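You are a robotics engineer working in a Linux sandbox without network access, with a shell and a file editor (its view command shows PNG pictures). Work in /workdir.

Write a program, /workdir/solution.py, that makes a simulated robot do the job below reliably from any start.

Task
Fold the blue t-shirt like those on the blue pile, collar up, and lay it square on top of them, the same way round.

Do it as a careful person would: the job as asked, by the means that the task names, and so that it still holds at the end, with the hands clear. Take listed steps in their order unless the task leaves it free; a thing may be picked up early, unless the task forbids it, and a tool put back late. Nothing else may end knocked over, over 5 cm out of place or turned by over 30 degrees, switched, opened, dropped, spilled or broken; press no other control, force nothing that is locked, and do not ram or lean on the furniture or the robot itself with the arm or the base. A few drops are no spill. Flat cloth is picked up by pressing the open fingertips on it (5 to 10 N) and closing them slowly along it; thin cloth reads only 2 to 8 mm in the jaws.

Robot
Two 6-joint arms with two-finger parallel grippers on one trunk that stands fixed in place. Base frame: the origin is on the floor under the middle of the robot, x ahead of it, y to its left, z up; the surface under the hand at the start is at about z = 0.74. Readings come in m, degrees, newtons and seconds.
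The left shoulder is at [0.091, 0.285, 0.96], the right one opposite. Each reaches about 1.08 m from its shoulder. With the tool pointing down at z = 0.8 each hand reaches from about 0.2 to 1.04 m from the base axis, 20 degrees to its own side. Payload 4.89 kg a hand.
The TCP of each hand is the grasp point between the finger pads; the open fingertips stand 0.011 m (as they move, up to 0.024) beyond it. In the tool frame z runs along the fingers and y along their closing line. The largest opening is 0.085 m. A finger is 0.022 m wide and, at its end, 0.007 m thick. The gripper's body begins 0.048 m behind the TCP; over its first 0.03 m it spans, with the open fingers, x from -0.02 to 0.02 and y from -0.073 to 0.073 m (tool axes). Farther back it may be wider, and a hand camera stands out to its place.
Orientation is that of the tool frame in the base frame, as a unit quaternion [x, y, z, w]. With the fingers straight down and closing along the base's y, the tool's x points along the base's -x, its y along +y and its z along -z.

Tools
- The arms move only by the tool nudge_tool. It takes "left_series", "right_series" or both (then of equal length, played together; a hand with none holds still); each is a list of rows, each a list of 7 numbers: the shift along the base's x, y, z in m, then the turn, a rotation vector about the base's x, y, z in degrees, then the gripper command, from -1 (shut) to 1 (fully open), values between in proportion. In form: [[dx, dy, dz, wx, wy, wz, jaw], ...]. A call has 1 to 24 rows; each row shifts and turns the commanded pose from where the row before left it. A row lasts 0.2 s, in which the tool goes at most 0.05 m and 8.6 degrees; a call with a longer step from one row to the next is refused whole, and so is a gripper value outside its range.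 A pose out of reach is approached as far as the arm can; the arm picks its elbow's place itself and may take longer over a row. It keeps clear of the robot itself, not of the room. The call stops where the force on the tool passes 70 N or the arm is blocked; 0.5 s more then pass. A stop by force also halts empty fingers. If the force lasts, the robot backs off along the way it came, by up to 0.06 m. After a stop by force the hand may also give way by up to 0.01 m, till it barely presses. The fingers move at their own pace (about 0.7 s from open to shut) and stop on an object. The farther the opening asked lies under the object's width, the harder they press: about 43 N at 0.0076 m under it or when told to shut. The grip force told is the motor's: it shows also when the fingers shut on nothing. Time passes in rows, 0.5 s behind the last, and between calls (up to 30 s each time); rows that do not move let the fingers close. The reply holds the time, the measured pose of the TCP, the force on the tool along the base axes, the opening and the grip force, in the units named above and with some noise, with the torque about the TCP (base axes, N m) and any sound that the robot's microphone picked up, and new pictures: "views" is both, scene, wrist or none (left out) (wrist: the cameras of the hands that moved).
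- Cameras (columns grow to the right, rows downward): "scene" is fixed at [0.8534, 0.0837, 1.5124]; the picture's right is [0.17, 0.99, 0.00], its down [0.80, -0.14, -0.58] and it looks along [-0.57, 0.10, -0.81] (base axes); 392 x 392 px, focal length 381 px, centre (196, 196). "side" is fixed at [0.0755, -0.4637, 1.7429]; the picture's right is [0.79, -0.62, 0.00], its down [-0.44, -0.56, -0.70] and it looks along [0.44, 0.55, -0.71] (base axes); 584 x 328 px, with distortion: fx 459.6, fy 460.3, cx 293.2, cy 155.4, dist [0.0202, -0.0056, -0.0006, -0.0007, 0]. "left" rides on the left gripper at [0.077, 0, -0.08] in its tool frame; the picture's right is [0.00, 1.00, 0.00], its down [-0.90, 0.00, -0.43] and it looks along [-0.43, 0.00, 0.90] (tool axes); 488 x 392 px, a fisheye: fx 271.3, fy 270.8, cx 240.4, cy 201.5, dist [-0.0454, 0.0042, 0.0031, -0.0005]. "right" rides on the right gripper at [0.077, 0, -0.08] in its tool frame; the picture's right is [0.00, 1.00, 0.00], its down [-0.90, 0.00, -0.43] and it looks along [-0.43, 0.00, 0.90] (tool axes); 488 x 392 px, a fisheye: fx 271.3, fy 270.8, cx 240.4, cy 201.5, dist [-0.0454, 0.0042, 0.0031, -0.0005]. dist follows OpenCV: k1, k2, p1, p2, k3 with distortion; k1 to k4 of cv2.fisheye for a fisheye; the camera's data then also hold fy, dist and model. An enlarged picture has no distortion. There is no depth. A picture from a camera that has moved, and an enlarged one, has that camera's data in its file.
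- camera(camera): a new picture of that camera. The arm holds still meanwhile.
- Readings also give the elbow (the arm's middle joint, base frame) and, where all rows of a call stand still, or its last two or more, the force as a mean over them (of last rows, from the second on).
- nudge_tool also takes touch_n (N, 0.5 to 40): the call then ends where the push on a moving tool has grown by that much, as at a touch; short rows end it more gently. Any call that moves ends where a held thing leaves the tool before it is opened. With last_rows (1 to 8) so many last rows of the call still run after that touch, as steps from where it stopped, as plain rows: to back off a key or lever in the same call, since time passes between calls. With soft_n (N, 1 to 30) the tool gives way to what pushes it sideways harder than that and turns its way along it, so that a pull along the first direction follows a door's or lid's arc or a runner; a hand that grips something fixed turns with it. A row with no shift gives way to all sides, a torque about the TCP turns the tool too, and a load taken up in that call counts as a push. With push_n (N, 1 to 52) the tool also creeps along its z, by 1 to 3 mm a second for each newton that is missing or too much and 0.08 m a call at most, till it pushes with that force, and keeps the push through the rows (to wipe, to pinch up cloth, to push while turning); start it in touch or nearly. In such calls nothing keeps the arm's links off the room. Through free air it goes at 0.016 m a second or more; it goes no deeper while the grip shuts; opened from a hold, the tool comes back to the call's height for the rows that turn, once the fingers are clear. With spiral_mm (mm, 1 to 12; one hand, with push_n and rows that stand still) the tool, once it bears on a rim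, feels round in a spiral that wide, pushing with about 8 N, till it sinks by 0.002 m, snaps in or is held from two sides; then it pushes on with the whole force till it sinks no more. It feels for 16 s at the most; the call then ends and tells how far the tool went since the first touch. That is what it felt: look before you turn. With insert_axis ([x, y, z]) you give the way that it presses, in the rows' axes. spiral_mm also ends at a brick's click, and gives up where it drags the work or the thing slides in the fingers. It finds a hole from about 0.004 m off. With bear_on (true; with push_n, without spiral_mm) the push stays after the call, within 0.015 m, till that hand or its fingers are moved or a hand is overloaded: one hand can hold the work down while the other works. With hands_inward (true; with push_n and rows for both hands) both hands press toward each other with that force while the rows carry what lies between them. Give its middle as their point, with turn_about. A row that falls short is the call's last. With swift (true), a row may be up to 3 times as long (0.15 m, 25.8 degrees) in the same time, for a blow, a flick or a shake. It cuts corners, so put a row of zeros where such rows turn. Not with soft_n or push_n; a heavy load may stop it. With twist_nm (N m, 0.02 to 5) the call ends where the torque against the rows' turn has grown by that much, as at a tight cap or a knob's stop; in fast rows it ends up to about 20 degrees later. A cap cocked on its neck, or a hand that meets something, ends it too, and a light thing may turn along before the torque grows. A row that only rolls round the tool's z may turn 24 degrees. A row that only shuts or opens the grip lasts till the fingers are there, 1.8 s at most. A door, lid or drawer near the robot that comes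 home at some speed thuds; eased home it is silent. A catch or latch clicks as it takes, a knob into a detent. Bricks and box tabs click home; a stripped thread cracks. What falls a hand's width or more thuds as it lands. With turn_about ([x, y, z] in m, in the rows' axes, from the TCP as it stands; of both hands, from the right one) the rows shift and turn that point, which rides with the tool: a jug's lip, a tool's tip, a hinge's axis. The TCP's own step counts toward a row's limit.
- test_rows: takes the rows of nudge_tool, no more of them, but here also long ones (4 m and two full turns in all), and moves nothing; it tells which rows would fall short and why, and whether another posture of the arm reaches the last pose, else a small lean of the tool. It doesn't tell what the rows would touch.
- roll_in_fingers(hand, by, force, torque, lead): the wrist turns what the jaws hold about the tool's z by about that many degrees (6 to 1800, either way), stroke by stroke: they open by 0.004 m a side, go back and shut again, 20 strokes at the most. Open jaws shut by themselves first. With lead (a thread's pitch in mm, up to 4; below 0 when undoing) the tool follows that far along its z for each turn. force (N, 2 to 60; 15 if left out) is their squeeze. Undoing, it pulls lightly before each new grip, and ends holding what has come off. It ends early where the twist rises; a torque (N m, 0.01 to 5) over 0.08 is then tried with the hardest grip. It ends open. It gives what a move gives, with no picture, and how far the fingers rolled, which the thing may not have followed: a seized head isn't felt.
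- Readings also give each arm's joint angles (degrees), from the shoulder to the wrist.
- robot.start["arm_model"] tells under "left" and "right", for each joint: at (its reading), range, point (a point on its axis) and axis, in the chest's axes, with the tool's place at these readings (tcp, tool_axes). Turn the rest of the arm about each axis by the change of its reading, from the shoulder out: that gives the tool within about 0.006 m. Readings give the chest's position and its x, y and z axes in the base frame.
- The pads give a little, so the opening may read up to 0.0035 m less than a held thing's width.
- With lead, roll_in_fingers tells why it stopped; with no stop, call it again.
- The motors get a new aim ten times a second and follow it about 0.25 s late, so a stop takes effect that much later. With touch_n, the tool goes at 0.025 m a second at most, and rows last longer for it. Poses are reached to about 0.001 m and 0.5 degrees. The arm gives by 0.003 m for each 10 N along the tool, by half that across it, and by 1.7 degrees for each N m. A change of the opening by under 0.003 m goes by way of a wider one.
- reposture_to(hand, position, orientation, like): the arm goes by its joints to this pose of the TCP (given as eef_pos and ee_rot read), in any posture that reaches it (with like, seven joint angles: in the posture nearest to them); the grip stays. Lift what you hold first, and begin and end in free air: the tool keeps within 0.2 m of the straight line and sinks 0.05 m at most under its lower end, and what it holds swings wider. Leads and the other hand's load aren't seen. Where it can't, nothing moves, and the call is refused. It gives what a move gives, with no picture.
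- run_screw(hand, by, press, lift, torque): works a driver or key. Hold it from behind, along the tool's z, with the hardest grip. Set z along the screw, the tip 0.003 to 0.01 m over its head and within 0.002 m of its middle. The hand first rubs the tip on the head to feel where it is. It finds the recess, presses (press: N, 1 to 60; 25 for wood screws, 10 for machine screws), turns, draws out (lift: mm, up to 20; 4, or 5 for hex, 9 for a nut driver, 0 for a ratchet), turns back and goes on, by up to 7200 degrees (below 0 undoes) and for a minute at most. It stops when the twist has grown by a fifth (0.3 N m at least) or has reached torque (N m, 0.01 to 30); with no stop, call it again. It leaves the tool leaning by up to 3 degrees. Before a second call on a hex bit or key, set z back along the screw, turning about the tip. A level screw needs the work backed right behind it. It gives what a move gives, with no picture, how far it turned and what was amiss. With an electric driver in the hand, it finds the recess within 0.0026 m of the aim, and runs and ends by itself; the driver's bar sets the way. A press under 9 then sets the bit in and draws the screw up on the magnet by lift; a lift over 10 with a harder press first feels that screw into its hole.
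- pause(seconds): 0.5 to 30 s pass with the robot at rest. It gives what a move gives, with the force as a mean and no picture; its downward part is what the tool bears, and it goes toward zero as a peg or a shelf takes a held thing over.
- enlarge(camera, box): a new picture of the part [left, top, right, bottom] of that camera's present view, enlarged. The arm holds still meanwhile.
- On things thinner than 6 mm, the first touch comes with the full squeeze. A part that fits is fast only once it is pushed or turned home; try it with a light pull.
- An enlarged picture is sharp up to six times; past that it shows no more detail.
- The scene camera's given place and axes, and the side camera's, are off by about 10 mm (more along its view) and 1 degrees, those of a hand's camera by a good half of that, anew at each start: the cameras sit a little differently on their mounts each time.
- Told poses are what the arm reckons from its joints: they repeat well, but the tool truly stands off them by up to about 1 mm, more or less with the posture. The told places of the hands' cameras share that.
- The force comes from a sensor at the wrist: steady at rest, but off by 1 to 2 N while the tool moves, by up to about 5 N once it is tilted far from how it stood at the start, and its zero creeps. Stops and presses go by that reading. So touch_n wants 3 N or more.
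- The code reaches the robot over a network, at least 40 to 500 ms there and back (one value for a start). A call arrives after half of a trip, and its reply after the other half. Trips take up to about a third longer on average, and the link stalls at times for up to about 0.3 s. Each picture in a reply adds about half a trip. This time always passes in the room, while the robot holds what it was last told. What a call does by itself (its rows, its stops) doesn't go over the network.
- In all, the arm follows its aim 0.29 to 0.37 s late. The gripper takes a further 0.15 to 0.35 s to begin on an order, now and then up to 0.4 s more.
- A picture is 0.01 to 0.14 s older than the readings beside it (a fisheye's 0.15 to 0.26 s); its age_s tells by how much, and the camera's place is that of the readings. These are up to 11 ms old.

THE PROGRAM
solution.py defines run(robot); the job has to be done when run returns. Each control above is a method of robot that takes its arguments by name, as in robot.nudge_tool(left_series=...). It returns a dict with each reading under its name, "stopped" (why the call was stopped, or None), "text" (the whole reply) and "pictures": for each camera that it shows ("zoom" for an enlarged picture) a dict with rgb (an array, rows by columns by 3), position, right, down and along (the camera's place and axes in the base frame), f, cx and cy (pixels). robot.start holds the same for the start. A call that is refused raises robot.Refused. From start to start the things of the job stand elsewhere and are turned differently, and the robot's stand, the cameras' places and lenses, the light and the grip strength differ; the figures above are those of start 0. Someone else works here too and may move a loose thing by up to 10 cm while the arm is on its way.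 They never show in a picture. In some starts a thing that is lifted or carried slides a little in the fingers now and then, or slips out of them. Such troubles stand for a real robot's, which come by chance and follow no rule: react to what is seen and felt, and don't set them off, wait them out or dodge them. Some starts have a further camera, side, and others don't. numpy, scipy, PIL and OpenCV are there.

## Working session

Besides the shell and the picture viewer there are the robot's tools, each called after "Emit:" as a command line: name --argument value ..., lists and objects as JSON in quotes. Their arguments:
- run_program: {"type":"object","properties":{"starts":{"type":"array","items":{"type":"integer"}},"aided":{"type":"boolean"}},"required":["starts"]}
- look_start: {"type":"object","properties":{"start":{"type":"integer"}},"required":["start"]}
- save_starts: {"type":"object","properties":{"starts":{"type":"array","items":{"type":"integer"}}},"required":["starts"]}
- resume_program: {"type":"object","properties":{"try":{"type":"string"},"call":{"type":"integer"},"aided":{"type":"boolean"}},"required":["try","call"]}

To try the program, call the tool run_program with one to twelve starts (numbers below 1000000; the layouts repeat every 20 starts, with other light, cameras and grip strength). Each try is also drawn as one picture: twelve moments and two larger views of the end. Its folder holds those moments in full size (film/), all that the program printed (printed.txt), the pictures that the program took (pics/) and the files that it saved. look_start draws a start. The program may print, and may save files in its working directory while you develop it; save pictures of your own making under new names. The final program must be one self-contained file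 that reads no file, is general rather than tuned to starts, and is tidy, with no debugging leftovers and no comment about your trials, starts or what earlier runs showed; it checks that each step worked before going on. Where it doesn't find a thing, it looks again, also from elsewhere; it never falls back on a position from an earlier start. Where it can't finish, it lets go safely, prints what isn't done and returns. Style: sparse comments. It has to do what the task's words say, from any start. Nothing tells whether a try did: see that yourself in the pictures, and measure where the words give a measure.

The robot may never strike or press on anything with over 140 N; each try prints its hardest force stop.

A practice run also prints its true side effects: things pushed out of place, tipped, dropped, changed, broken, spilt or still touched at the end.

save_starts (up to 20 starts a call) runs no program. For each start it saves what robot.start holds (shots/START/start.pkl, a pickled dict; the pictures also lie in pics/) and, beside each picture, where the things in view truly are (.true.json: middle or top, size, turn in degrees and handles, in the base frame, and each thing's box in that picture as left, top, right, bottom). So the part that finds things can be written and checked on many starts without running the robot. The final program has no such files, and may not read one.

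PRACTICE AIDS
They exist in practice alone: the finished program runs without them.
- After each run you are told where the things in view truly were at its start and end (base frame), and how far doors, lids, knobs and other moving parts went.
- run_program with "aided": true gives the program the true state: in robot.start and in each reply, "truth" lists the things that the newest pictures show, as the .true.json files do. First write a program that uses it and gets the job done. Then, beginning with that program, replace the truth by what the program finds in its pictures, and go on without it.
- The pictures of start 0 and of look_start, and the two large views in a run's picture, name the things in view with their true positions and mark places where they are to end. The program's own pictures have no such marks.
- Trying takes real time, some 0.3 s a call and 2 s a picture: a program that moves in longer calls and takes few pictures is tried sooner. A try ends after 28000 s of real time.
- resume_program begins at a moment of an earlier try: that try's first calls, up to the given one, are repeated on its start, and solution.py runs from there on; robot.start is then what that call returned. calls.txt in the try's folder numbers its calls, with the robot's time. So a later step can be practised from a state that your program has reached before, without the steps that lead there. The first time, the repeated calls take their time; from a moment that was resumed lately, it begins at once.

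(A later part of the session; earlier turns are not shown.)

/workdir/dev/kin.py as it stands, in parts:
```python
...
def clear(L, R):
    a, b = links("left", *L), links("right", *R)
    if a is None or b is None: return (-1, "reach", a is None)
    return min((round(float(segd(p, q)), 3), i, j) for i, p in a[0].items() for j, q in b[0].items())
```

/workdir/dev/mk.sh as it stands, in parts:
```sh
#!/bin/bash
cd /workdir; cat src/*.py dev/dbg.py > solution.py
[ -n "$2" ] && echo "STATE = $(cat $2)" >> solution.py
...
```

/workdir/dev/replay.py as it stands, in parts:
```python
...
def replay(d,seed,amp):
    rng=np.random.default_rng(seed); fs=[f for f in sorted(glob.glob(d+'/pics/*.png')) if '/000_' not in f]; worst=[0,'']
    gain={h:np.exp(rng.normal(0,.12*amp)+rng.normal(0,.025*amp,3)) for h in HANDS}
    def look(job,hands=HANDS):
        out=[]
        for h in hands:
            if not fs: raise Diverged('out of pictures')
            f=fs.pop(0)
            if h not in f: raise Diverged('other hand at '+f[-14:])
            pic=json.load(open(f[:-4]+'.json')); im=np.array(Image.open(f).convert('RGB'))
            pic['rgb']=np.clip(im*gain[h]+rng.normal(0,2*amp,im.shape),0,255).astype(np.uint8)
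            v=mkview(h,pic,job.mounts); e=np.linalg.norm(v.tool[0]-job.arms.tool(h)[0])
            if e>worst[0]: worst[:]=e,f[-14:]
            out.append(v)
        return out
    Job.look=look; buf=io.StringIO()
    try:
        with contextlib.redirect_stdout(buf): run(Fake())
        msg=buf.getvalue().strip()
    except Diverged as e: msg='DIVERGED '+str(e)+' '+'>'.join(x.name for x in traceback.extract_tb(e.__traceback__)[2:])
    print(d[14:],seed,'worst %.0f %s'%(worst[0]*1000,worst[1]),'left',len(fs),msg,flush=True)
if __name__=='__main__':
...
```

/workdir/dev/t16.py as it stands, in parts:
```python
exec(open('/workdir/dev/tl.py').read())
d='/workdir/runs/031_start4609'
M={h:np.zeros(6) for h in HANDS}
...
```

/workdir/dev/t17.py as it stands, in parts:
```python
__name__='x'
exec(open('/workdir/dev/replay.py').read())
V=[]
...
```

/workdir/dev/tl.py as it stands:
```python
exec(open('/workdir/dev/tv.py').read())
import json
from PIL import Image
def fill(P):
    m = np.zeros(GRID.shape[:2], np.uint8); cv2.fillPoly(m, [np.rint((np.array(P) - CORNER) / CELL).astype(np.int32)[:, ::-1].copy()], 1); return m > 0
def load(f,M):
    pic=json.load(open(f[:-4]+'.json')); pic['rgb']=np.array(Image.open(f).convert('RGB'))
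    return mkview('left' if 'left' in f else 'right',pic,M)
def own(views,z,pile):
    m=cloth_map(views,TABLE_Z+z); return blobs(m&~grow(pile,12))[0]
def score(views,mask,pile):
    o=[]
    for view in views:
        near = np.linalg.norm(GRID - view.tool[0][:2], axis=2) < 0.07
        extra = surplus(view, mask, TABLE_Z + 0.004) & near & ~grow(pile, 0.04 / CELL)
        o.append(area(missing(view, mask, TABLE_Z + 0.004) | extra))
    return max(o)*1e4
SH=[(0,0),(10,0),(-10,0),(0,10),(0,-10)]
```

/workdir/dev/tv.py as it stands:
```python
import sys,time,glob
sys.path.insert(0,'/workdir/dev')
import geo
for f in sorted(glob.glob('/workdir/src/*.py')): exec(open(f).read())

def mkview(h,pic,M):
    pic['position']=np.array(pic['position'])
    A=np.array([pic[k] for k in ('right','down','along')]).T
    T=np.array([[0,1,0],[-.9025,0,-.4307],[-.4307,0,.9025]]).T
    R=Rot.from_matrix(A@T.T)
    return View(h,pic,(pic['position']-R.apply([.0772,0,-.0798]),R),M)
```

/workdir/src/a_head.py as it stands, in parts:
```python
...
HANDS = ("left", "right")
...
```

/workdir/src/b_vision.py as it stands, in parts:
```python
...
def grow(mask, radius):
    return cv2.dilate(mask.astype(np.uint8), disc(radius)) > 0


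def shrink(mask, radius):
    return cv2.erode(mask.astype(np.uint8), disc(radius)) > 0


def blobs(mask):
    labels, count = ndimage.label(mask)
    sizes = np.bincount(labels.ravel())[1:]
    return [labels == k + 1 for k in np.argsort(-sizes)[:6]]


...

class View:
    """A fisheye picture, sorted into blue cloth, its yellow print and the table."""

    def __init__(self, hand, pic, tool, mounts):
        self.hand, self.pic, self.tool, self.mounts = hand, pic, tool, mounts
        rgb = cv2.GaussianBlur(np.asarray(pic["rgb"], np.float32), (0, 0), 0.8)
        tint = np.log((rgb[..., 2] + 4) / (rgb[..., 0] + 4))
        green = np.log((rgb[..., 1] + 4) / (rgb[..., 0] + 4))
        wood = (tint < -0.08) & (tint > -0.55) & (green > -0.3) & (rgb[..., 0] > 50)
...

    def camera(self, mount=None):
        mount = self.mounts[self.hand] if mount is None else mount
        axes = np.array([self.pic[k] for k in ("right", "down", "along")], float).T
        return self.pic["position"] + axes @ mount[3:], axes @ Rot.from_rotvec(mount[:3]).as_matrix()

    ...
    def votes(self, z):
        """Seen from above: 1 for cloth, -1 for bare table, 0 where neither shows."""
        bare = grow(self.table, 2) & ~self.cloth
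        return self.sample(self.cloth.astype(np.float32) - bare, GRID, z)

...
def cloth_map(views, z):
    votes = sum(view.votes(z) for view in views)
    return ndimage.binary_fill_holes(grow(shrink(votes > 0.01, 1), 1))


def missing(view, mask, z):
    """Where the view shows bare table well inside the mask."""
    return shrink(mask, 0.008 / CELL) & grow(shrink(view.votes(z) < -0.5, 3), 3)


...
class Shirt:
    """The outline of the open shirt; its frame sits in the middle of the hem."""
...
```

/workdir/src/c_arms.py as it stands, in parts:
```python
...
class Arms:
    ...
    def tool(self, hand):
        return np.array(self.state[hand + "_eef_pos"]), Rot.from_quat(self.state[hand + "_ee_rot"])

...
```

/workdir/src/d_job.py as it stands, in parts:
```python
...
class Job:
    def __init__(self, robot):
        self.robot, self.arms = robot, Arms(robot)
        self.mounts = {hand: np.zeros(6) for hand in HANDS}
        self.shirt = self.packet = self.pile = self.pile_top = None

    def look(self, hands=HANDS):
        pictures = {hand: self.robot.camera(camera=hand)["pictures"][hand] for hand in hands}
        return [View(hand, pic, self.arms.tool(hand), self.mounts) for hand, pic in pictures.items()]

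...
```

View /workdir/my/q.png

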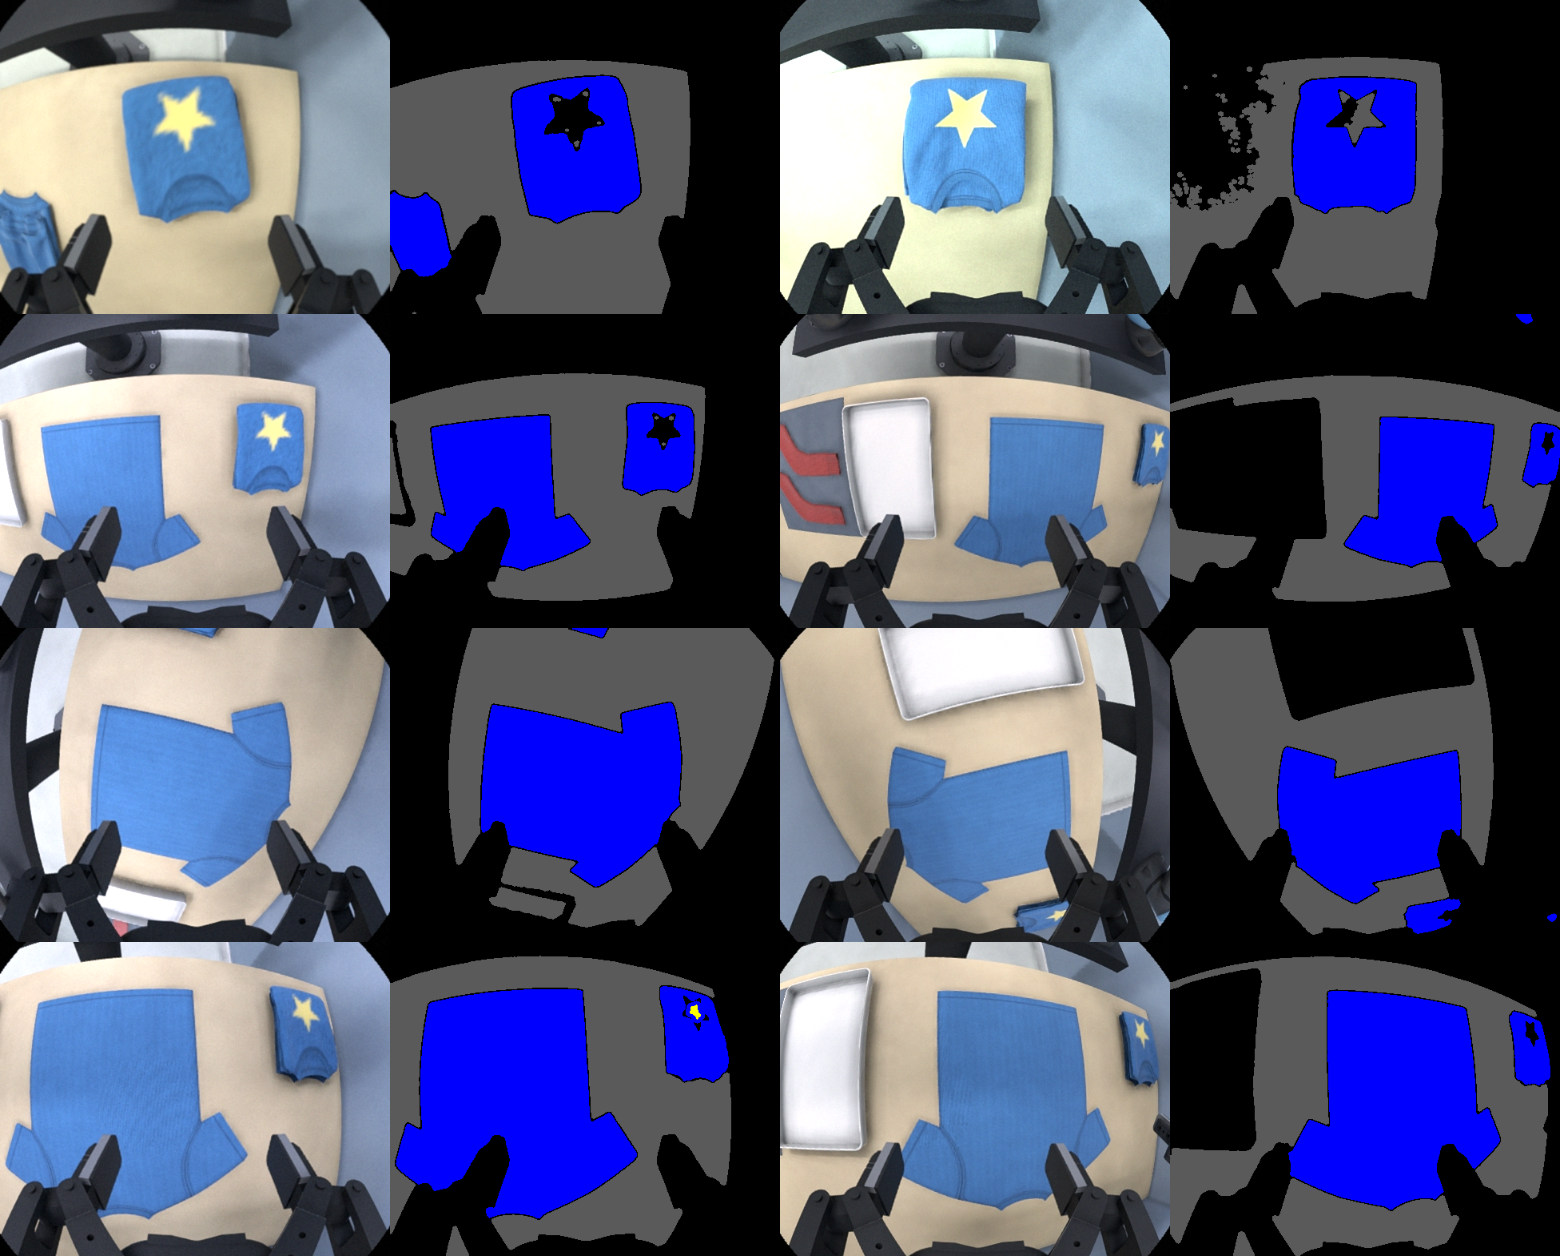

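Emit:
save_starts --starts '[500001,500021,500041,500061,500081,500101,500121,500141,500161,500181,500013,500033,500053,500006,500026,500046,500014,500034,500054,500074]'

```text
shots/500001: start.pkl, pics/000_scene.true.json, pics/000_right.true.json, pics/000_left.true.json, pics/000_side.true.json
shots/500021: start.pkl, pics/000_scene.true.json, pics/000_right.true.json, pics/000_left.true.json, pics/000_side.true.json
shots/500041: start.pkl, pics/000_scene.true.json, pics/000_right.true.json, pics/000_left.true.json, pics/000_side.true.json
shots/500061: start.pkl, pics/000_scene.true.json, pics/000_right.true.json, pics/000_left.true.json, pics/000_side.true.json
shots/500081: start.pkl, pics/000_scene.true.json, pics/000_right.true.json, pics/000_left.true.json, pics/000_side.true.json
shots/500101: start.pkl, pics/000_scene.true.json, pics/000_right.true.json, pics/000_left.true.json, pics/000_side.true.json
shots/500121: start.pkl, pics/000_scene.true.json, pics/000_right.true.json, pics/000_left.true.json, pics/000_side.true.json
shots/500141: start.pkl, pics/000_scene.true.json, pics/000_right.true.json, pics/000_left.true.json, pics/000_side.true.json
shots/500161: start.pkl, pics/000_scene.true.json, pics/000_right.true.json, pics/000_left.true.json, pics/000_side.true.json
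shots/500181: start.pkl, pics/000_scene.true.json, pics/000_right.true.json, pics/000_left.true.json, pics/000_side.true.json
shots/500013: start.pkl, pics/000_scene.true.json, pics/000_right.true.json, pics/000_left.true.json, pics/000_side.true.json
shots/500033: start.pkl, pics/000_scene.true.json, pics/000_right.true.json, pics/000_left.true.json, pics/000_side.true.json
shots/500053: start.pkl, pics/000_scene.true.json, pics/000_right.true.json, pics/000_left.true.json, pics/000_side.true.json
shots/500006: start.pkl, pics/000_scene.true.json, pics/000_right.true.json, pics/000_left.true.json, pics/000_side.true.json
shots/500026: start.pkl, pics/000_scene.true.json, pics/000_right.true.json, pics/000_left.true.json, pics/000_side.true.json
shots/500046: start.pkl, pics/000_scene.true.json, pics/000_right.true.json, pics/000_left.true.json, pics/000_side.true.json
shots/500014: start.pkl, pics/000_scene.true.json, pics/000_right.true.json, pics/000_left.true.json, pics/000_side.true.json
shots/500034: start.pkl, pics/000_scene.true.json, pics/000_right.true.json, pics/000_left.true.json, pics/000_side.true.json
shots/500054: start.pkl, pics/000_scene.true.json, pics/000_right.true.json, pics/000_left.true.json, pics/000_side.true.json
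shots/500074: start.pkl, pics/000_scene.true.json, pics/000_right.true.json, pics/000_left.true.json, pics/000_side.true.json
```

Emit:
save_starts --starts '[600000,600101,600202,600303,600404,600505,600606,600707,600808,600909,601010,601111,601212,601313,601414,601515,601616,601717,601818,601919]'

```text
shots/600000: start.pkl, pics/000_scene.true.json, pics/000_right.true.json, pics/000_left.true.json, pics/000_side.true.json
shots/600101: start.pkl, pics/000_scene.true.json, pics/000_right.true.json, pics/000_left.true.json, pics/000_side.true.json
shots/600202: start.pkl, pics/000_scene.true.json, pics/000_right.true.json, pics/000_left.true.json, pics/000_side.true.json
shots/600303: start.pkl, pics/000_scene.true.json, pics/000_right.true.json, pics/000_left.true.json, pics/000_side.true.json
shots/600404: start.pkl, pics/000_scene.true.json, pics/000_right.true.json, pics/000_left.true.json, pics/000_side.true.json
shots/600505: start.pkl, pics/000_scene.true.json, pics/000_right.true.json, pics/000_left.true.json, pics/000_side.true.json
shots/600606: start.pkl, pics/000_scene.true.json, pics/000_right.true.json, pics/000_left.true.json, pics/000_side.true.json
shots/600707: start.pkl, pics/000_scene.true.json, pics/000_right.true.json, pics/000_left.true.json, pics/000_side.true.json
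shots/600808: start.pkl, pics/000_scene.true.json, pics/000_right.true.json, pics/000_left.true.json, pics/000_side.true.json
shots/600909: start.pkl, pics/000_scene.true.json, pics/000_right.true.json, pics/000_left.true.json, pics/000_side.true.json
shots/601010: start.pkl, pics/000_scene.true.json, pics/000_right.true.json, pics/000_left.true.json, pics/000_side.true.json
shots/601111: start.pkl, pics/000_scene.true.json, pics/000_right.true.json, pics/000_left.true.json, pics/000_side.true.json
shots/601212: start.pkl, pics/000_scene.true.json, pics/000_right.true.json, pics/000_left.true.json, pics/000_side.true.json
shots/601313: start.pkl, pics/000_scene.true.json, pics/000_right.true.json, pics/000_left.true.json, pics/000_side.true.json
shots/601414: start.pkl, pics/000_scene.true.json, pics/000_right.true.json, pics/000_left.true.json, pics/000_side.true.json
shots/601515: start.pkl, pics/000_scene.true.json, pics/000_right.true.json, pics/000_left.true.json, pics/000_side.true.json
shots/601616: start.pkl, pics/000_scene.true.json, pics/000_right.true.json, pics/000_left.true.json, pics/000_side.true.json
shots/601717: start.pkl, pics/000_scene.true.json, pics/000_right.true.json, pics/000_left.true.json, pics/000_side.true.json
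shots/601818: start.pkl, pics/000_scene.true.json, pics/000_right.true.json, pics/000_left.true.json, pics/000_side.true.json
shots/601919: start.pkl, pics/000_scene.true.json, pics/000_right.true.json, pics/000_left.true.json, pics/000_side.true.json
```

Emit:
save_starts --starts '[700000,700101,700202,700303,700404,700505,700606,700707,700808,700909,701010,701111,701212,701313,701414,701515,701616,701717,701818,701919]'

```text
shots/700000: start.pkl, pics/000_scene.true.json, pics/000_right.true.json, pics/000_left.true.json, pics/000_side.true.json
shots/700101: start.pkl, pics/000_scene.true.json, pics/000_right.true.json, pics/000_left.true.json, pics/000_side.true.json
shots/700202: start.pkl, pics/000_scene.true.json, pics/000_right.true.json, pics/000_left.true.json, pics/000_side.true.json
shots/700303: start.pkl, pics/000_scene.true.json, pics/000_right.true.json, pics/000_left.true.json, pics/000_side.true.json
shots/700404: start.pkl, pics/000_scene.true.json, pics/000_right.true.json, pics/000_left.true.json, pics/000_side.true.json
shots/700505: start.pkl, pics/000_scene.true.json, pics/000_right.true.json, pics/000_left.true.json, pics/000_side.true.json
shots/700606: start.pkl, pics/000_scene.true.json, pics/000_right.true.json, pics/000_left.true.json, pics/000_side.true.json
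shots/700707: start.pkl, pics/000_scene.true.json, pics/000_right.true.json, pics/000_left.true.json, pics/000_side.true.json
shots/700808: start.pkl, pics/000_scene.true.json, pics/000_right.true.json, pics/000_left.true.json, pics/000_side.true.json
shots/700909: start.pkl, pics/000_scene.true.json, pics/000_right.true.json, pics/000_left.true.json, pics/000_side.true.json
shots/701010: start.pkl, pics/000_scene.true.json, pics/000_right.true.json, pics/000_left.true.json, pics/000_side.true.json
shots/701111: start.pkl, pics/000_scene.true.json, pics/000_right.true.json, pics/000_left.true.json, pics/000_side.true.json
shots/701212: start.pkl, pics/000_scene.true.json, pics/000_right.true.json, pics/000_left.true.json, pics/000_side.true.json
shots/701313: start.pkl, pics/000_scene.true.json, pics/000_right.true.json, pics/000_left.true.json, pics/000_side.true.json
shots/701414: start.pkl, pics/000_scene.true.json, pics/000_right.true.json, pics/000_left.true.json, pics/000_side.true.json
shots/701515: start.pkl, pics/000_scene.true.json, pics/000_right.true.json, pics/000_left.true.json, pics/000_side.true.json
shots/701616: start.pkl, pics/000_scene.true.json, pics/000_right.true.json, pics/000_left.true.json, pics/000_side.true.json
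shots/701717: start.pkl, pics/000_scene.true.json, pics/000_right.true.json, pics/000_left.true.json, pics/000_side.true.json
shots/701818: start.pkl, pics/000_scene.true.json, pics/000_right.true.json, pics/000_left.true.json, pics/000_side.true.json
shots/701919: start.pkl, pics/000_scene.true.json, pics/000_right.true.json, pics/000_left.true.json, pics/000_side.true.json
```

```bash
cd /workdir; cat > dev/t18.py <<'E'
exec(open('/workdir/dev/tl.py').read())
import re
M={h:np.zeros(6) for h in HANDS}; rows={}
for f in glob.glob('/workdir/shots/*/pics/*000_[lr]*.png')+glob.glob('/workdir/runs/0[23]*/pics/000_[lr]*.png'):
    n=int(re.search(r'(\d+)/pics',f)[1]); k=(n,f[-8:-4])
    if k in rows: continue
    v=load(f,M); rgb=v.pic['rgb'].astype(float); t=rgb[v.table]; b=shrink(v.blue,3)
    if b.sum()<50: continue
    rows[k]=[n%20,*np.percentile(t[:,0],[5,50,99]),np.median(np.log(t[:,2]/t[:,0])),np.median(np.log(t[:,1]/t[:,0])),*np.percentile(v.tint[b],[1,50]),np.median(rgb[b,2]),np.median(v.tint[v.yellow]) if v.yellow.any() else np.nan]
R=np.array(list(rows.values())); print(len(R)); print('lay R5 R50 R99 lvl grn b1 b50 B yel')
np.set_printoptions(suppress=True,precision=2,linewidth=200)
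for q in (0,2,10,50,90,98,100): print(q,np.nanpercentile(R,q,axis=0))
for k in sorted(rows,key=lambda k:-rows[k][2])[:14]: print(k,np.array(rows[k]))
for k in sorted(rows,key=lambda k:rows[k][2])[:5]: print(k,np.array(rows[k]))
for k in sorted(rows,key=lambda k:rows[k][7])[:5]: print(k,np.array(rows[k]))
for l in range(20): print(l,R[R[:,0]==l,2].mean().round(),R[R[:,0]==l,2].std().round(),end=' | ')
E
python3 dev/t18.py
```

```text
232
lay R5 R50 R99 lvl grn b1 b50 B yel
0 [  0.    77.   105.   135.    -0.48  -0.46   0.95   1.04  99.    -0.34]
2 [  0.    86.62 113.62 138.62  -0.4   -0.13   0.96   1.05 107.62  -0.33]
10 [  1.    95.   126.1  150.1   -0.34  -0.1    0.97   1.07 117.1   -0.33]
50 [  9.   111.   148.5  177.    -0.26  -0.05   1.01   1.09 138.    -0.32]
90 [ 17.   139.   178.   211.    -0.17  -0.01   1.04   1.11 166.    -0.31]
98 [ 19.   152.76 193.52 231.76  -0.12   0.03   1.06   1.13 186.    -0.29]
100 [ 19.   177.   230.   255.    -0.07   0.14   1.25   1.37 226.    -0.28]
(0, 'ight') [  0.   177.   230.   255.    -0.19  -0.02   0.95   1.04 226.      nan]
(700707, 'ight') [  7.   152.   207.   255.    -0.15  -0.03   1.     1.06 205.      nan]
(500041, 'ight') [  1.   161.   206.   250.    -0.29  -0.06   0.96   1.04 181.      nan]
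(1001, 'left') [  1.   154.   198.   237.    -0.25  -0.05   0.98   1.07 186.    -0.31]
(19, 'ight') [ 19.   158.   196.   229.    -0.31  -0.06   0.98   1.05 165.      nan]
(470, 'left') [ 10.   135.   192.   233.    -0.34  -0.11   1.03   1.09 156.    -0.31]
(700909, 'ight') [  9.   150.   191.   223.    -0.22  -0.03   0.96   1.06 174.      nan]
(8813, 'ight') [ 13.   147.   191.   217.    -0.26  -0.07   0.97   1.04 172.      nan]
(7014, 'ight') [ 14.   150.   190.   226.    -0.27  -0.07   0.97   1.05 166.      nan]
(500141, 'ight') [  1.   146.   188.   215.    -0.3   -0.06   0.99   1.06 167.      nan]
(919, 'ight') [ 19.   145.   188.   222.    -0.48  -0.24   1.     1.06 139.      nan]
(27229, 'ight') [  9.   139.   187.   213.    -0.24  -0.06   1.01   1.07 170.      nan]
(470, 'ight') [ 10.   144.   186.   220.    -0.31  -0.09   1.02   1.09 145.      nan]
(7, 'ight') [  7.   144.   185.   224.    -0.28  -0.06   1.     1.07 168.      nan]
(16604, 'left') [  4.    85.   105.   137.    -0.26  -0.06   1.03   1.12 109.    -0.33]
(600707, 'left') [  7.    80.   108.   139.    -0.17  -0.01   1.03   1.13 123.    -0.32]
(500034, 'left') [ 14.    77.   109.   137.    -0.2   -0.02   1.07   1.13 114.    -0.33]
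(700808, 'left') [  8.    89.   110.   142.    -0.07   0.05   1.04   1.13 136.      nan]
(13, 'left') [ 13.    85.   113.   140.    -0.22  -0.02   1.02   1.13 120.      nan]
(0, 'ight') [  0.   177.   230.   255.    -0.19  -0.02   0.95   1.04 226.      nan]
(7014, 'left') [ 14.   121.   155.   189.    -0.24  -0.06   0.96   1.04 154.      nan]
(8813, 'ight') [ 13.   147.   191.   217.    -0.26  -0.07   0.97   1.04 172.      nan]
(500041, 'ight') [  1.   161.   206.   250.    -0.29  -0.06   0.96   1.04 181.      nan]
(26021, 'left') [  1.   148.   181.   220.    -0.13  -0.01   0.95   1.04 193.    -0.31]
0 158.0 30.0 | 1 158.0 22.0 | 2 142.0 9.0 | 3 142.0 12.0 | 4 139.0 20.0 | 5 152.0 18.0 | 6 148.0 15.0 | 7 155.0 26.0 | 8 126.0 11.0 | 9 155.0 19.0 | 10 160.0 19.0 | 11 143.0 16.0 | 12 149.0 11.0 | 13 148.0 19.0 | 14 146.0 20.0 | 15 145.0 17.0 | 16 153.0 18.0 | 17 140.0 19.0 | 18 153.0 17.0 | 19 161.0 20.0 | /workdir/dev/t18.py:9: RuntimeWarning: divide by zero encountered in log
  rows[k]=[n%20,*np.percentile(t[:,0],[5,50,99]),np.median(np.log(t[:,2]/t[:,0])),np.median(np.log(t[:,1]/t[:,0])),*np.percentile(v.tint[b],[1,50]),np.median(rgb[b,2]),np.median(v.tint[v.yellow]) if v.yellow.any() else np.nan]
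/workdir/dev/t18.py:9: RuntimeWarning: invalid value encountered in divide
  rows[k]=[n%20,*np.percentile(t[:,0],[5,50,99]),np.median(np.log(t[:,2]/t[:,0])),np.median(np.log(t[:,1]/t[:,0])),*np.percentile(v.tint[b],[1,50]),np.median(rgb[b,2]),np.median(v.tint[v.yellow]) if v.yellow.any() else np.nan]
```

```bash
cd /workdir; cat >> dev/t18.py <<'E'
print()
ks=[]
for c,s in ((4,1),(4,-1),(5,1),(5,-1),(7,-1)):
    for k in sorted(rows,key=lambda k:s*rows[k][c])[:3]: print(c,s,k,np.array(rows[k])); ks.append(k)
ims=[]
for n,h in list(dict.fromkeys([(0,'ight')]+ks))[:10]:
    f=(glob.glob(f'/workdir/shots/{n}/pics/000_*{h}.png')+glob.glob(f'/workdir/runs/*start{n}/pics/000_*{h}.png'))[0]; v=load(f,M)
    im=np.asarray(v.pic['rgb'])[...,::-1].copy(); o=0*im; o[v.table]=(90,90,90); o[v.cloth]=(255,0,0); o[v.yellow]=(0,255,255); cv2.putText(im,f'{n}{h}',(3,20),0,.7,(0,0,255),2)
    ims.extend([cv2.resize(im,(340,273)),cv2.resize(o,(340,273))])
while len(ims)%4: ims.append(0*ims[0])
cv2.imwrite('/workdir/my/q.png',np.vstack([np.hstack(ims[i:i+4]) for i in range(0,len(ims),4)]))
E
python3 dev/t18.py 2>/dev/null| tail -15
```

```text
4 1 (701313, 'ight') [ 13.   122.   165.   194.    -0.48  -0.19   1.03   1.1  121.      nan]
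4 1 (500006, 'ight') [  6.    93.   131.   160.    -0.42  -0.13   1.03   1.12  99.      nan]
4 1 (500081, 'ight') [  1.   121.   167.   194.    -0.38  -0.1    1.     1.08 133.      nan]
4 -1 (600000, 'left') [  0.    89.   114.   144.    -0.09   0.03   0.99   1.1  135.    -0.34]
4 -1 (500101, 'left') [  1.   128.   169.   207.    -0.11   0.02   0.98   1.07 187.    -0.31]
4 -1 (500026, 'ight') [  6.   105.   142.   169.    -0.11   0.03   1.02   1.1  150.      nan]
5 1 (700808, 'ight') [  8.    87.   114.   135.    -0.39  -0.46   1.25   1.32 164.      nan]
5 1 (919, 'ight') [ 19.   145.   188.   222.    -0.48  -0.24   1.     1.06 139.      nan]
5 1 (701313, 'ight') [ 13.   122.   165.   194.    -0.48  -0.19   1.03   1.1  121.      nan]
5 -1 (500061, 'left') [  1.   143.   157.   166.    -0.3    0.14   1.24   1.36 160.      nan]
5 -1 (500033, 'left') [ 13.   156.9  172.   180.    -0.24   0.13   1.25   1.37 167.      nan]
5 -1 (700808, 'left') [  8.    89.   110.   142.    -0.07   0.05   1.04   1.13 136.      nan]
7 -1 (500033, 'left') [ 13.   156.9  172.   180.    -0.24   0.13   1.25   1.37 167.      nan]
7 -1 (500061, 'left') [  1.   143.   157.   166.    -0.3    0.14   1.24   1.36 160.      nan]
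7 -1 (700808, 'ight') [  8.    87.   114.   135.    -0.39  -0.46   1.25   1.32 164.      nan]
```

View /workdir/my/q.png

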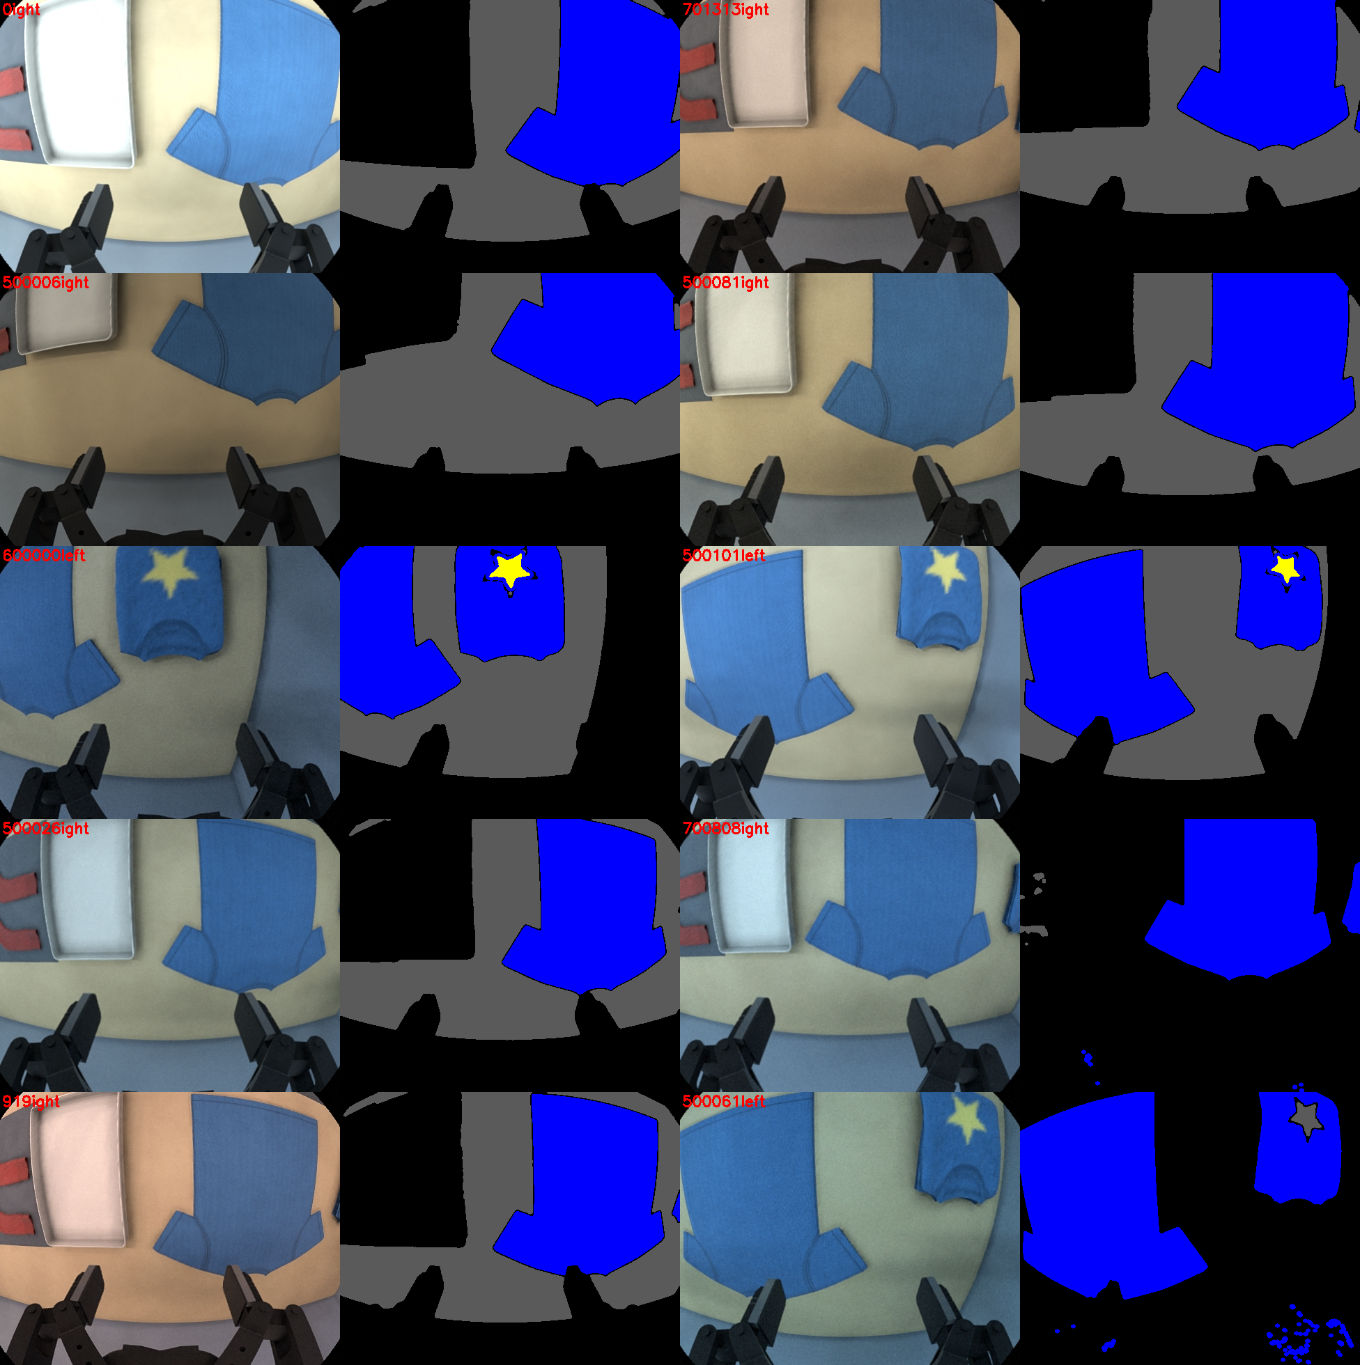

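```bash
cd /workdir; cat > dev/t19.py <<'E'
exec(open('/workdir/dev/tl.py').read())
M={h:np.zeros(6) for h in HANDS}
np.set_printoptions(suppress=True,precision=2,linewidth=220)
for d in ['032_start26021','032_start16604','031_start9417','028_start919','029_start0']:
    for h in HANDS:
        o=[]
        for f in sorted(glob.glob(f'/workdir/runs/{d}/pics/*{h}.png'))[1:]:
            v=load(f,M); rgb=v.pic['rgb'].astype(float)+4; t=rgb[v.table]
            o.append([np.median(np.log(t[:,2]/t[:,0])),np.median(t[:,0]),v.table.mean(),v.table.sum()/(rgb[...,0]>.42*np.percentile(rgb[...,0],80)).sum()])
        o=np.array(o).T; print(d,h); print(' ',o[0]); print(' ',o[1]); print(' ',o[2],o[3][0].round(2))
E
python3 dev/t19.py
```

```text
032_start26021 left
  [-0.13 -0.12 -0.13 -0.12 -0.12 -0.14 -0.13 -0.12 -0.13 -0.11 -0.12 -0.12 -0.12 -0.12 -0.12 -0.12]
  [201. 191. 187. 185. 202. 177. 193. 180. 193. 183. 209. 196. 188. 190. 192. 213.]
  [0.29 0.37 0.32 0.24 0.27 0.41 0.41 0.52 0.47 0.44 0.46 0.59 0.59 0.32 0.5  0.31] 0.43
032_start26021 right
  [-0.17 -0.17 -0.17 -0.17 -0.17 -0.16 -0.17 -0.16 -0.17 -0.16 -0.16 -0.16 -0.16 -0.16]
  [178. 180. 176. 166. 184. 171. 171. 183. 184. 186. 166. 184. 160. 157.]
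  [0.27 0.33 0.34 0.41 0.43 0.41 0.47 0.47 0.44 0.58 0.52 0.58 0.51 0.16] 0.45
032_start16604 left
  [-0.25 -0.25 -0.25 -0.25 -0.25 -0.25 -0.25 -0.25 -0.25 -0.24 -0.25 -0.25 -0.24 -0.24 -0.24]
  [123. 128. 124. 122. 144. 129. 119. 137. 127. 151. 127. 128. 127. 115. 128.]
  [0.31 0.38 0.34 0.38 0.46 0.41 0.37 0.48 0.45 0.53 0.55 0.56 0.47 0.53 0.47] 0.42
032_start16604 right
  [-0.18 -0.18 -0.18 -0.19 -0.18 -0.18 -0.18 -0.18 -0.18 -0.18 -0.17 -0.18 -0.18 -0.18]
  [148.  141.  133.  143.  139.  127.  137.  161.  151.  129.  130.5 139.  129.  124. ]
  [0.32 0.36 0.37 0.42 0.43 0.39 0.47 0.48 0.53 0.56 0.52 0.56 0.54 0.25] 0.54
031_start9417 left
  [-0.26 -0.26 -0.27 -0.26 -0.27 -0.27 -0.27 -0.27 -0.28 -0.26 -0.27 -0.26 -0.27 -0.27 -0.26 -0.27 -0.26 -0.26 -0.26 -0.26 -0.26]
  [180. 193. 170. 172. 160. 177. 163. 175. 162. 204. 177. 199. 157. 188. 179. 176. 191. 174. 180. 170. 184.]
  [0.3  0.38 0.37 0.37 0.32 0.36 0.3  0.36 0.37 0.39 0.37 0.4  0.38 0.45 0.42 0.52 0.57 0.56 0.47 0.52 0.48] 0.38
031_start9417 right
  [-0.24 -0.24 -0.24 -0.24 -0.24 -0.24 -0.24 -0.24 -0.25 -0.24 -0.23 -0.24 -0.24 -0.24 -0.24 -0.23 -0.24]
  [184. 172. 181. 196. 175. 177. 203. 184. 159. 186. 177. 193. 180. 178. 177. 175. 154.]
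  [0.31 0.38 0.41 0.36 0.36 0.33 0.41 0.43 0.37 0.45 0.4  0.53 0.56 0.52 0.57 0.54 0.25] 0.53
028_start919 left
  [-0.13 -0.13 -0.13 -0.13 -0.14 -0.13 -0.13 -0.13 -0.12 -0.13 -0.13 -0.12 -0.12 -0.13]
  [172. 154. 166. 167. 169. 172. 162. 176. 164. 177. 177. 185. 164. 183.]
  [0.28 0.35 0.33 0.33 0.43 0.4  0.44 0.46 0.4  0.61 0.6  0.42 0.52 0.43] 0.41
028_start919 right
  [-0.46 -0.47 -0.47 -0.46 -0.46 -0.47 -0.46 -0.46 -0.46 -0.46 -0.46 -0.46 -0.46 -0.47]
  [213. 190. 181. 222. 203. 181. 206. 204. 205. 206. 204. 194. 178. 183.]
  [0.26 0.32 0.31 0.33 0.4  0.32 0.44 0.39 0.57 0.52 0.57 0.51 0.18 0.32] 0.44
029_start0 left
  [-0.18 -0.18 -0.18 -0.18 -0.2  -0.18 -0.19 -0.18 -0.19 -0.18 -0.2  -0.18]
  [175. 172. 172. 167. 156. 160. 153. 153. 159. 173. 132. 170.]
  [0.27 0.34 0.32 0.31 0.4  0.33 0.2  0.32 0.19 0.31 0.18 0.32] 0.38
029_start0 right
  [-0.19 -0.2  -0.19 -0.19 -0.19 -0.19 -0.19 -0.19 -0.19]
  [229. 200. 212. 225. 207. 217. 225. 211. 203.]
  [0.27 0.35 0.36 0.27 0.34 0.33 0.31 0.22 0.31] 0.41
```

```bash
cd /workdir; python3 - <<'E'
def sub(f,a,b):
    s=open(f).read(); assert s.count(a)==1,(f,a); open(f,'w').write(s.replace(a,b))
d='src/d_job.py'; b='src/b_vision.py'
s=open(b).read()
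i=s.index('class View:'); j=s.index('    def camera(self')
s=s[:i]+'''def table_colour(rgb):
    """In a wide view the table is the warmest of the large surfaces."""
    lit = rgb[rgb[..., 0] > 0.42 * np.percentile(rgb[..., 0], 80)]
    tint = np.log(lit[:, 2] / lit[:, 0])
    return np.median(lit[abs(tint - np.percentile(tint, 20)) < 0.1], axis=0)


class View:
    """A fisheye picture, sorted into blue cloth, its yellow print and the table."""

    def __init__(self, hand, pic, tool, mounts, colours):
        self.hand, self.pic, self.tool, self.mounts = hand, pic, tool, mounts
        rgb = cv2.GaussianBlur(np.asarray(pic["rgb"], np.float32), (0, 0), 0.8) + 4
        if hand not in colours:
            colours[hand] = table_colour(rgb)
        red, green, blue = np.moveaxis(rgb / colours[hand], -1, 0)
        self.tint = np.log(blue / red)
        lit, glare = red > 0.4, rgb[..., 0] > 250
        self.blue = cleaned((self.tint > 0.8) & (rgb[..., 2] > 28), 1)
        self.table = cleaned((abs(self.tint) < 0.16) & lit | glare, 2)
        warm = self.tint < np.where(ndimage.binary_fill_holes(self.blue), 0.1, -0.25)
        self.yellow = cleaned(warm & lit & (green > 0.8 * red), 1)
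        self.cloth = (self.tint > 0.52) & grow(self.blue, 2) | grow(self.yellow, 3)

'''+s[j:]
open(b,'w').write(s)
sub(b,'def blobs(mask):','def cleaned(mask, radius):\n    return grow(shrink(mask, radius), radius)\n\n\ndef blobs(mask):')
sub(b,'grow(shrink(votes > 0.01, 1), 1)','cleaned(votes > 0.01, 1)')
sub(b,'grow(shrink(view.votes(z) < -0.5, 3), 3)','cleaned(view.votes(z) < -0.5, 3)')
sub(b,'grow(self.yellow, 3)','grow(self.yellow, 4)')
sub(d,'''        self.mounts = {hand: np.zeros(6) for hand in HANDS}
''','''        self.mounts, self.colours = {hand: np.zeros(6) for hand in HANDS}, {}
''')
sub(d,'self.arms.tool(hand), self.mounts)','self.arms.tool(hand), self.mounts, self.colours)')
sub('dev/dbg.py','self.arms.tool(hand), self.mounts)','self.arms.tool(hand), self.mounts, self.colours)')
sub('dev/tv.py',',R),M)',',R),M,_COL.setdefault(id(M),(M,{}))[1])')
sub('dev/tv.py','def mkview','_COL={}\ndef mkview')
E
cat > dev/fuzz.py <<'E'
__name__='x'
src=open('/workdir/dev/replay.py').read()
src=src.replace("gain={h:np.exp(rng.normal(0,.12*amp)+rng.normal(0,.025*amp,3)) for h in HANDS}","""gain={}; tag=''
    for h,f in zip(HANDS,fs):
        c=table_colour(np.array(Image.open(f).convert('RGB'))+4.0)-4; lv=rng.uniform(-.6,.1); g=.5*lv+.08+rng.uniform(-.06,.06); t=np.exp([0,g,lv]); t*=rng.uniform(80,225)/t.mean(); gain[h]=t/c; tag+=str(t.round())
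    blur={h:rng.choice([.01,.01,.8,1.3]) for h in HANDS}; tag+=str([float(x) for x in blur.values()])""")
src=src.replace("im*gain[h]","cv2.GaussianBlur(im,(0,0),blur[h])*gain[h]").replace("msg,flush","msg,tag,flush")
exec(src)
if len(sys.argv)>2:
  for seed in map(int,sys.argv[2:]):
    for d in sorted(glob.glob('/workdir/runs/'+sys.argv[1]+'*')): replay(d,seed*1000+int(d.split('start')[1])%997,1)
E
sed -i "s/            if e>worst\[0\]:/            if e>worst[0] and len(fs)>1 and '4609\/pics\/048' not in f:/" dev/replay.py
(timeout 560 python3 dev/fuzz.py 031 1 2 3 4 5 > my/r1.txt 2>&1 &) ; timeout 560 python3 dev/fuzz.py 032 1 2 3 4 5 > my/r2.txt 2>&1; sleep 5; cat my/r1.txt my/r2.txt | wc -l; cat my/r1.txt my/r2.txt | awk '$4>7 || !/lies folded/' | sort
```

```text
119
031_start4609 1621 worst 9 s/032_left.png left 0 The shirt lies folded on the pile. [161. 143. 101.][125. 105.  76.][0.8, 0.01]
031_start4609 3621 worst 9 s/032_left.png left 0 The shirt lies folded on the pile. [91. 89. 76.][245. 212. 143.][0.01, 0.01]
032_start15400 1445 worst 4 s/017_left.png left 0 DIVERGED out of pictures stack>find_packet>find_cloth>look [166. 150. 103.][290. 223. 160.][0.8, 1.3]
```

```bash
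cd /workdir; cat > dev/t17.py <<'E'
exec(open('/workdir/dev/fuzz.py').read())
V=[]
_mk=mkview
def mkview(*a):
    v=_mk(*a); V.append(v); return v
ims=[]
def draw(v):
    im=np.asarray(v.pic['rgb'])[...,::-1].copy(); o=0*im; o[v.table]=(90,90,90); o[v.cloth]=(255,0,0); o[v.yellow]=(0,255,255)
    ims.extend([cv2.resize(im,(390,314)),cv2.resize(o,(390,314))])
replay('/workdir/runs/032_start15400',1445,1); draw(V[-2]); V.clear()
_c=Shirt.corners
def c(s,side):
    r=_c(s,side); print(side,np.round(r,3).tolist(),file=sys.stderr); return r
Shirt.corners=c
replay('/workdir/runs/031_start4609',1621,1); [draw(v) for v in V[9:12]]; V.clear()
Shirt.corners=_c
for n in (16604,23615,26021,22412): replay(f'/workdir/runs/032_start{n}',1445,1); draw(V[-2]); V.clear()
cv2.imwrite('/workdir/my/q.png',np.vstack([np.hstack(ims[i:i+4]) for i in range(0,len(ims),4)]))
E
python3 dev/t17.py
```

```text
032_start15400 1445 worst 4 s/017_left.png left 0 DIVERGED out of pictures stack>find_packet>find_cloth>look [166. 150. 103.][290. 223. 160.][0.8, 1.3]
031_start4609 1621 worst 9 s/032_left.png left 0 The shirt lies folded on the pile. [161. 143. 101.][125. 105.  76.][0.8, 0.01]
032_start16604 1445 worst 5 s/036_left.png left 0 The shirt lies folded on the pile. [166. 150. 103.][290. 223. 160.][0.8, 1.3]
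032_start23615 1445 worst 10 s/013_left.png left 0 The shirt lies folded on the pile. [166. 150. 103.][290. 223. 160.][0.8, 1.3]
032_start26021 1445 worst 3 s/086_left.png left 0 The shirt lies folded on the pile. [166. 150. 103.][290. 223. 160.][0.8, 1.3]
032_start22412 1445 worst 5 s/103_left.png left 0 The shirt lies folded on the pile. [166. 150. 103.][290. 223. 160.][0.8, 1.3]-1 [[0.341, 0.256], [0.004, 0.165]]
1 [[0.341, 0.257], [0.006, 0.167]]
-1 [[0.341, 0.256], [0.004, 0.165]]
1 [[0.341, 0.257], [0.006, 0.167]]
-1 [[0.341, 0.256], [0.004, 0.165]]
-1 [[0.424, 0.089], [0.003, 0.09]]
-1 [[0.424, 0.089], [0.003, 0.09]]
1 [[0.335, 0.257], [0.005, 0.167]]
1 [[0.335, 0.257], [0.005, 0.167]]
1 [[0.424, 0.095], [0.009, 0.095]]
```

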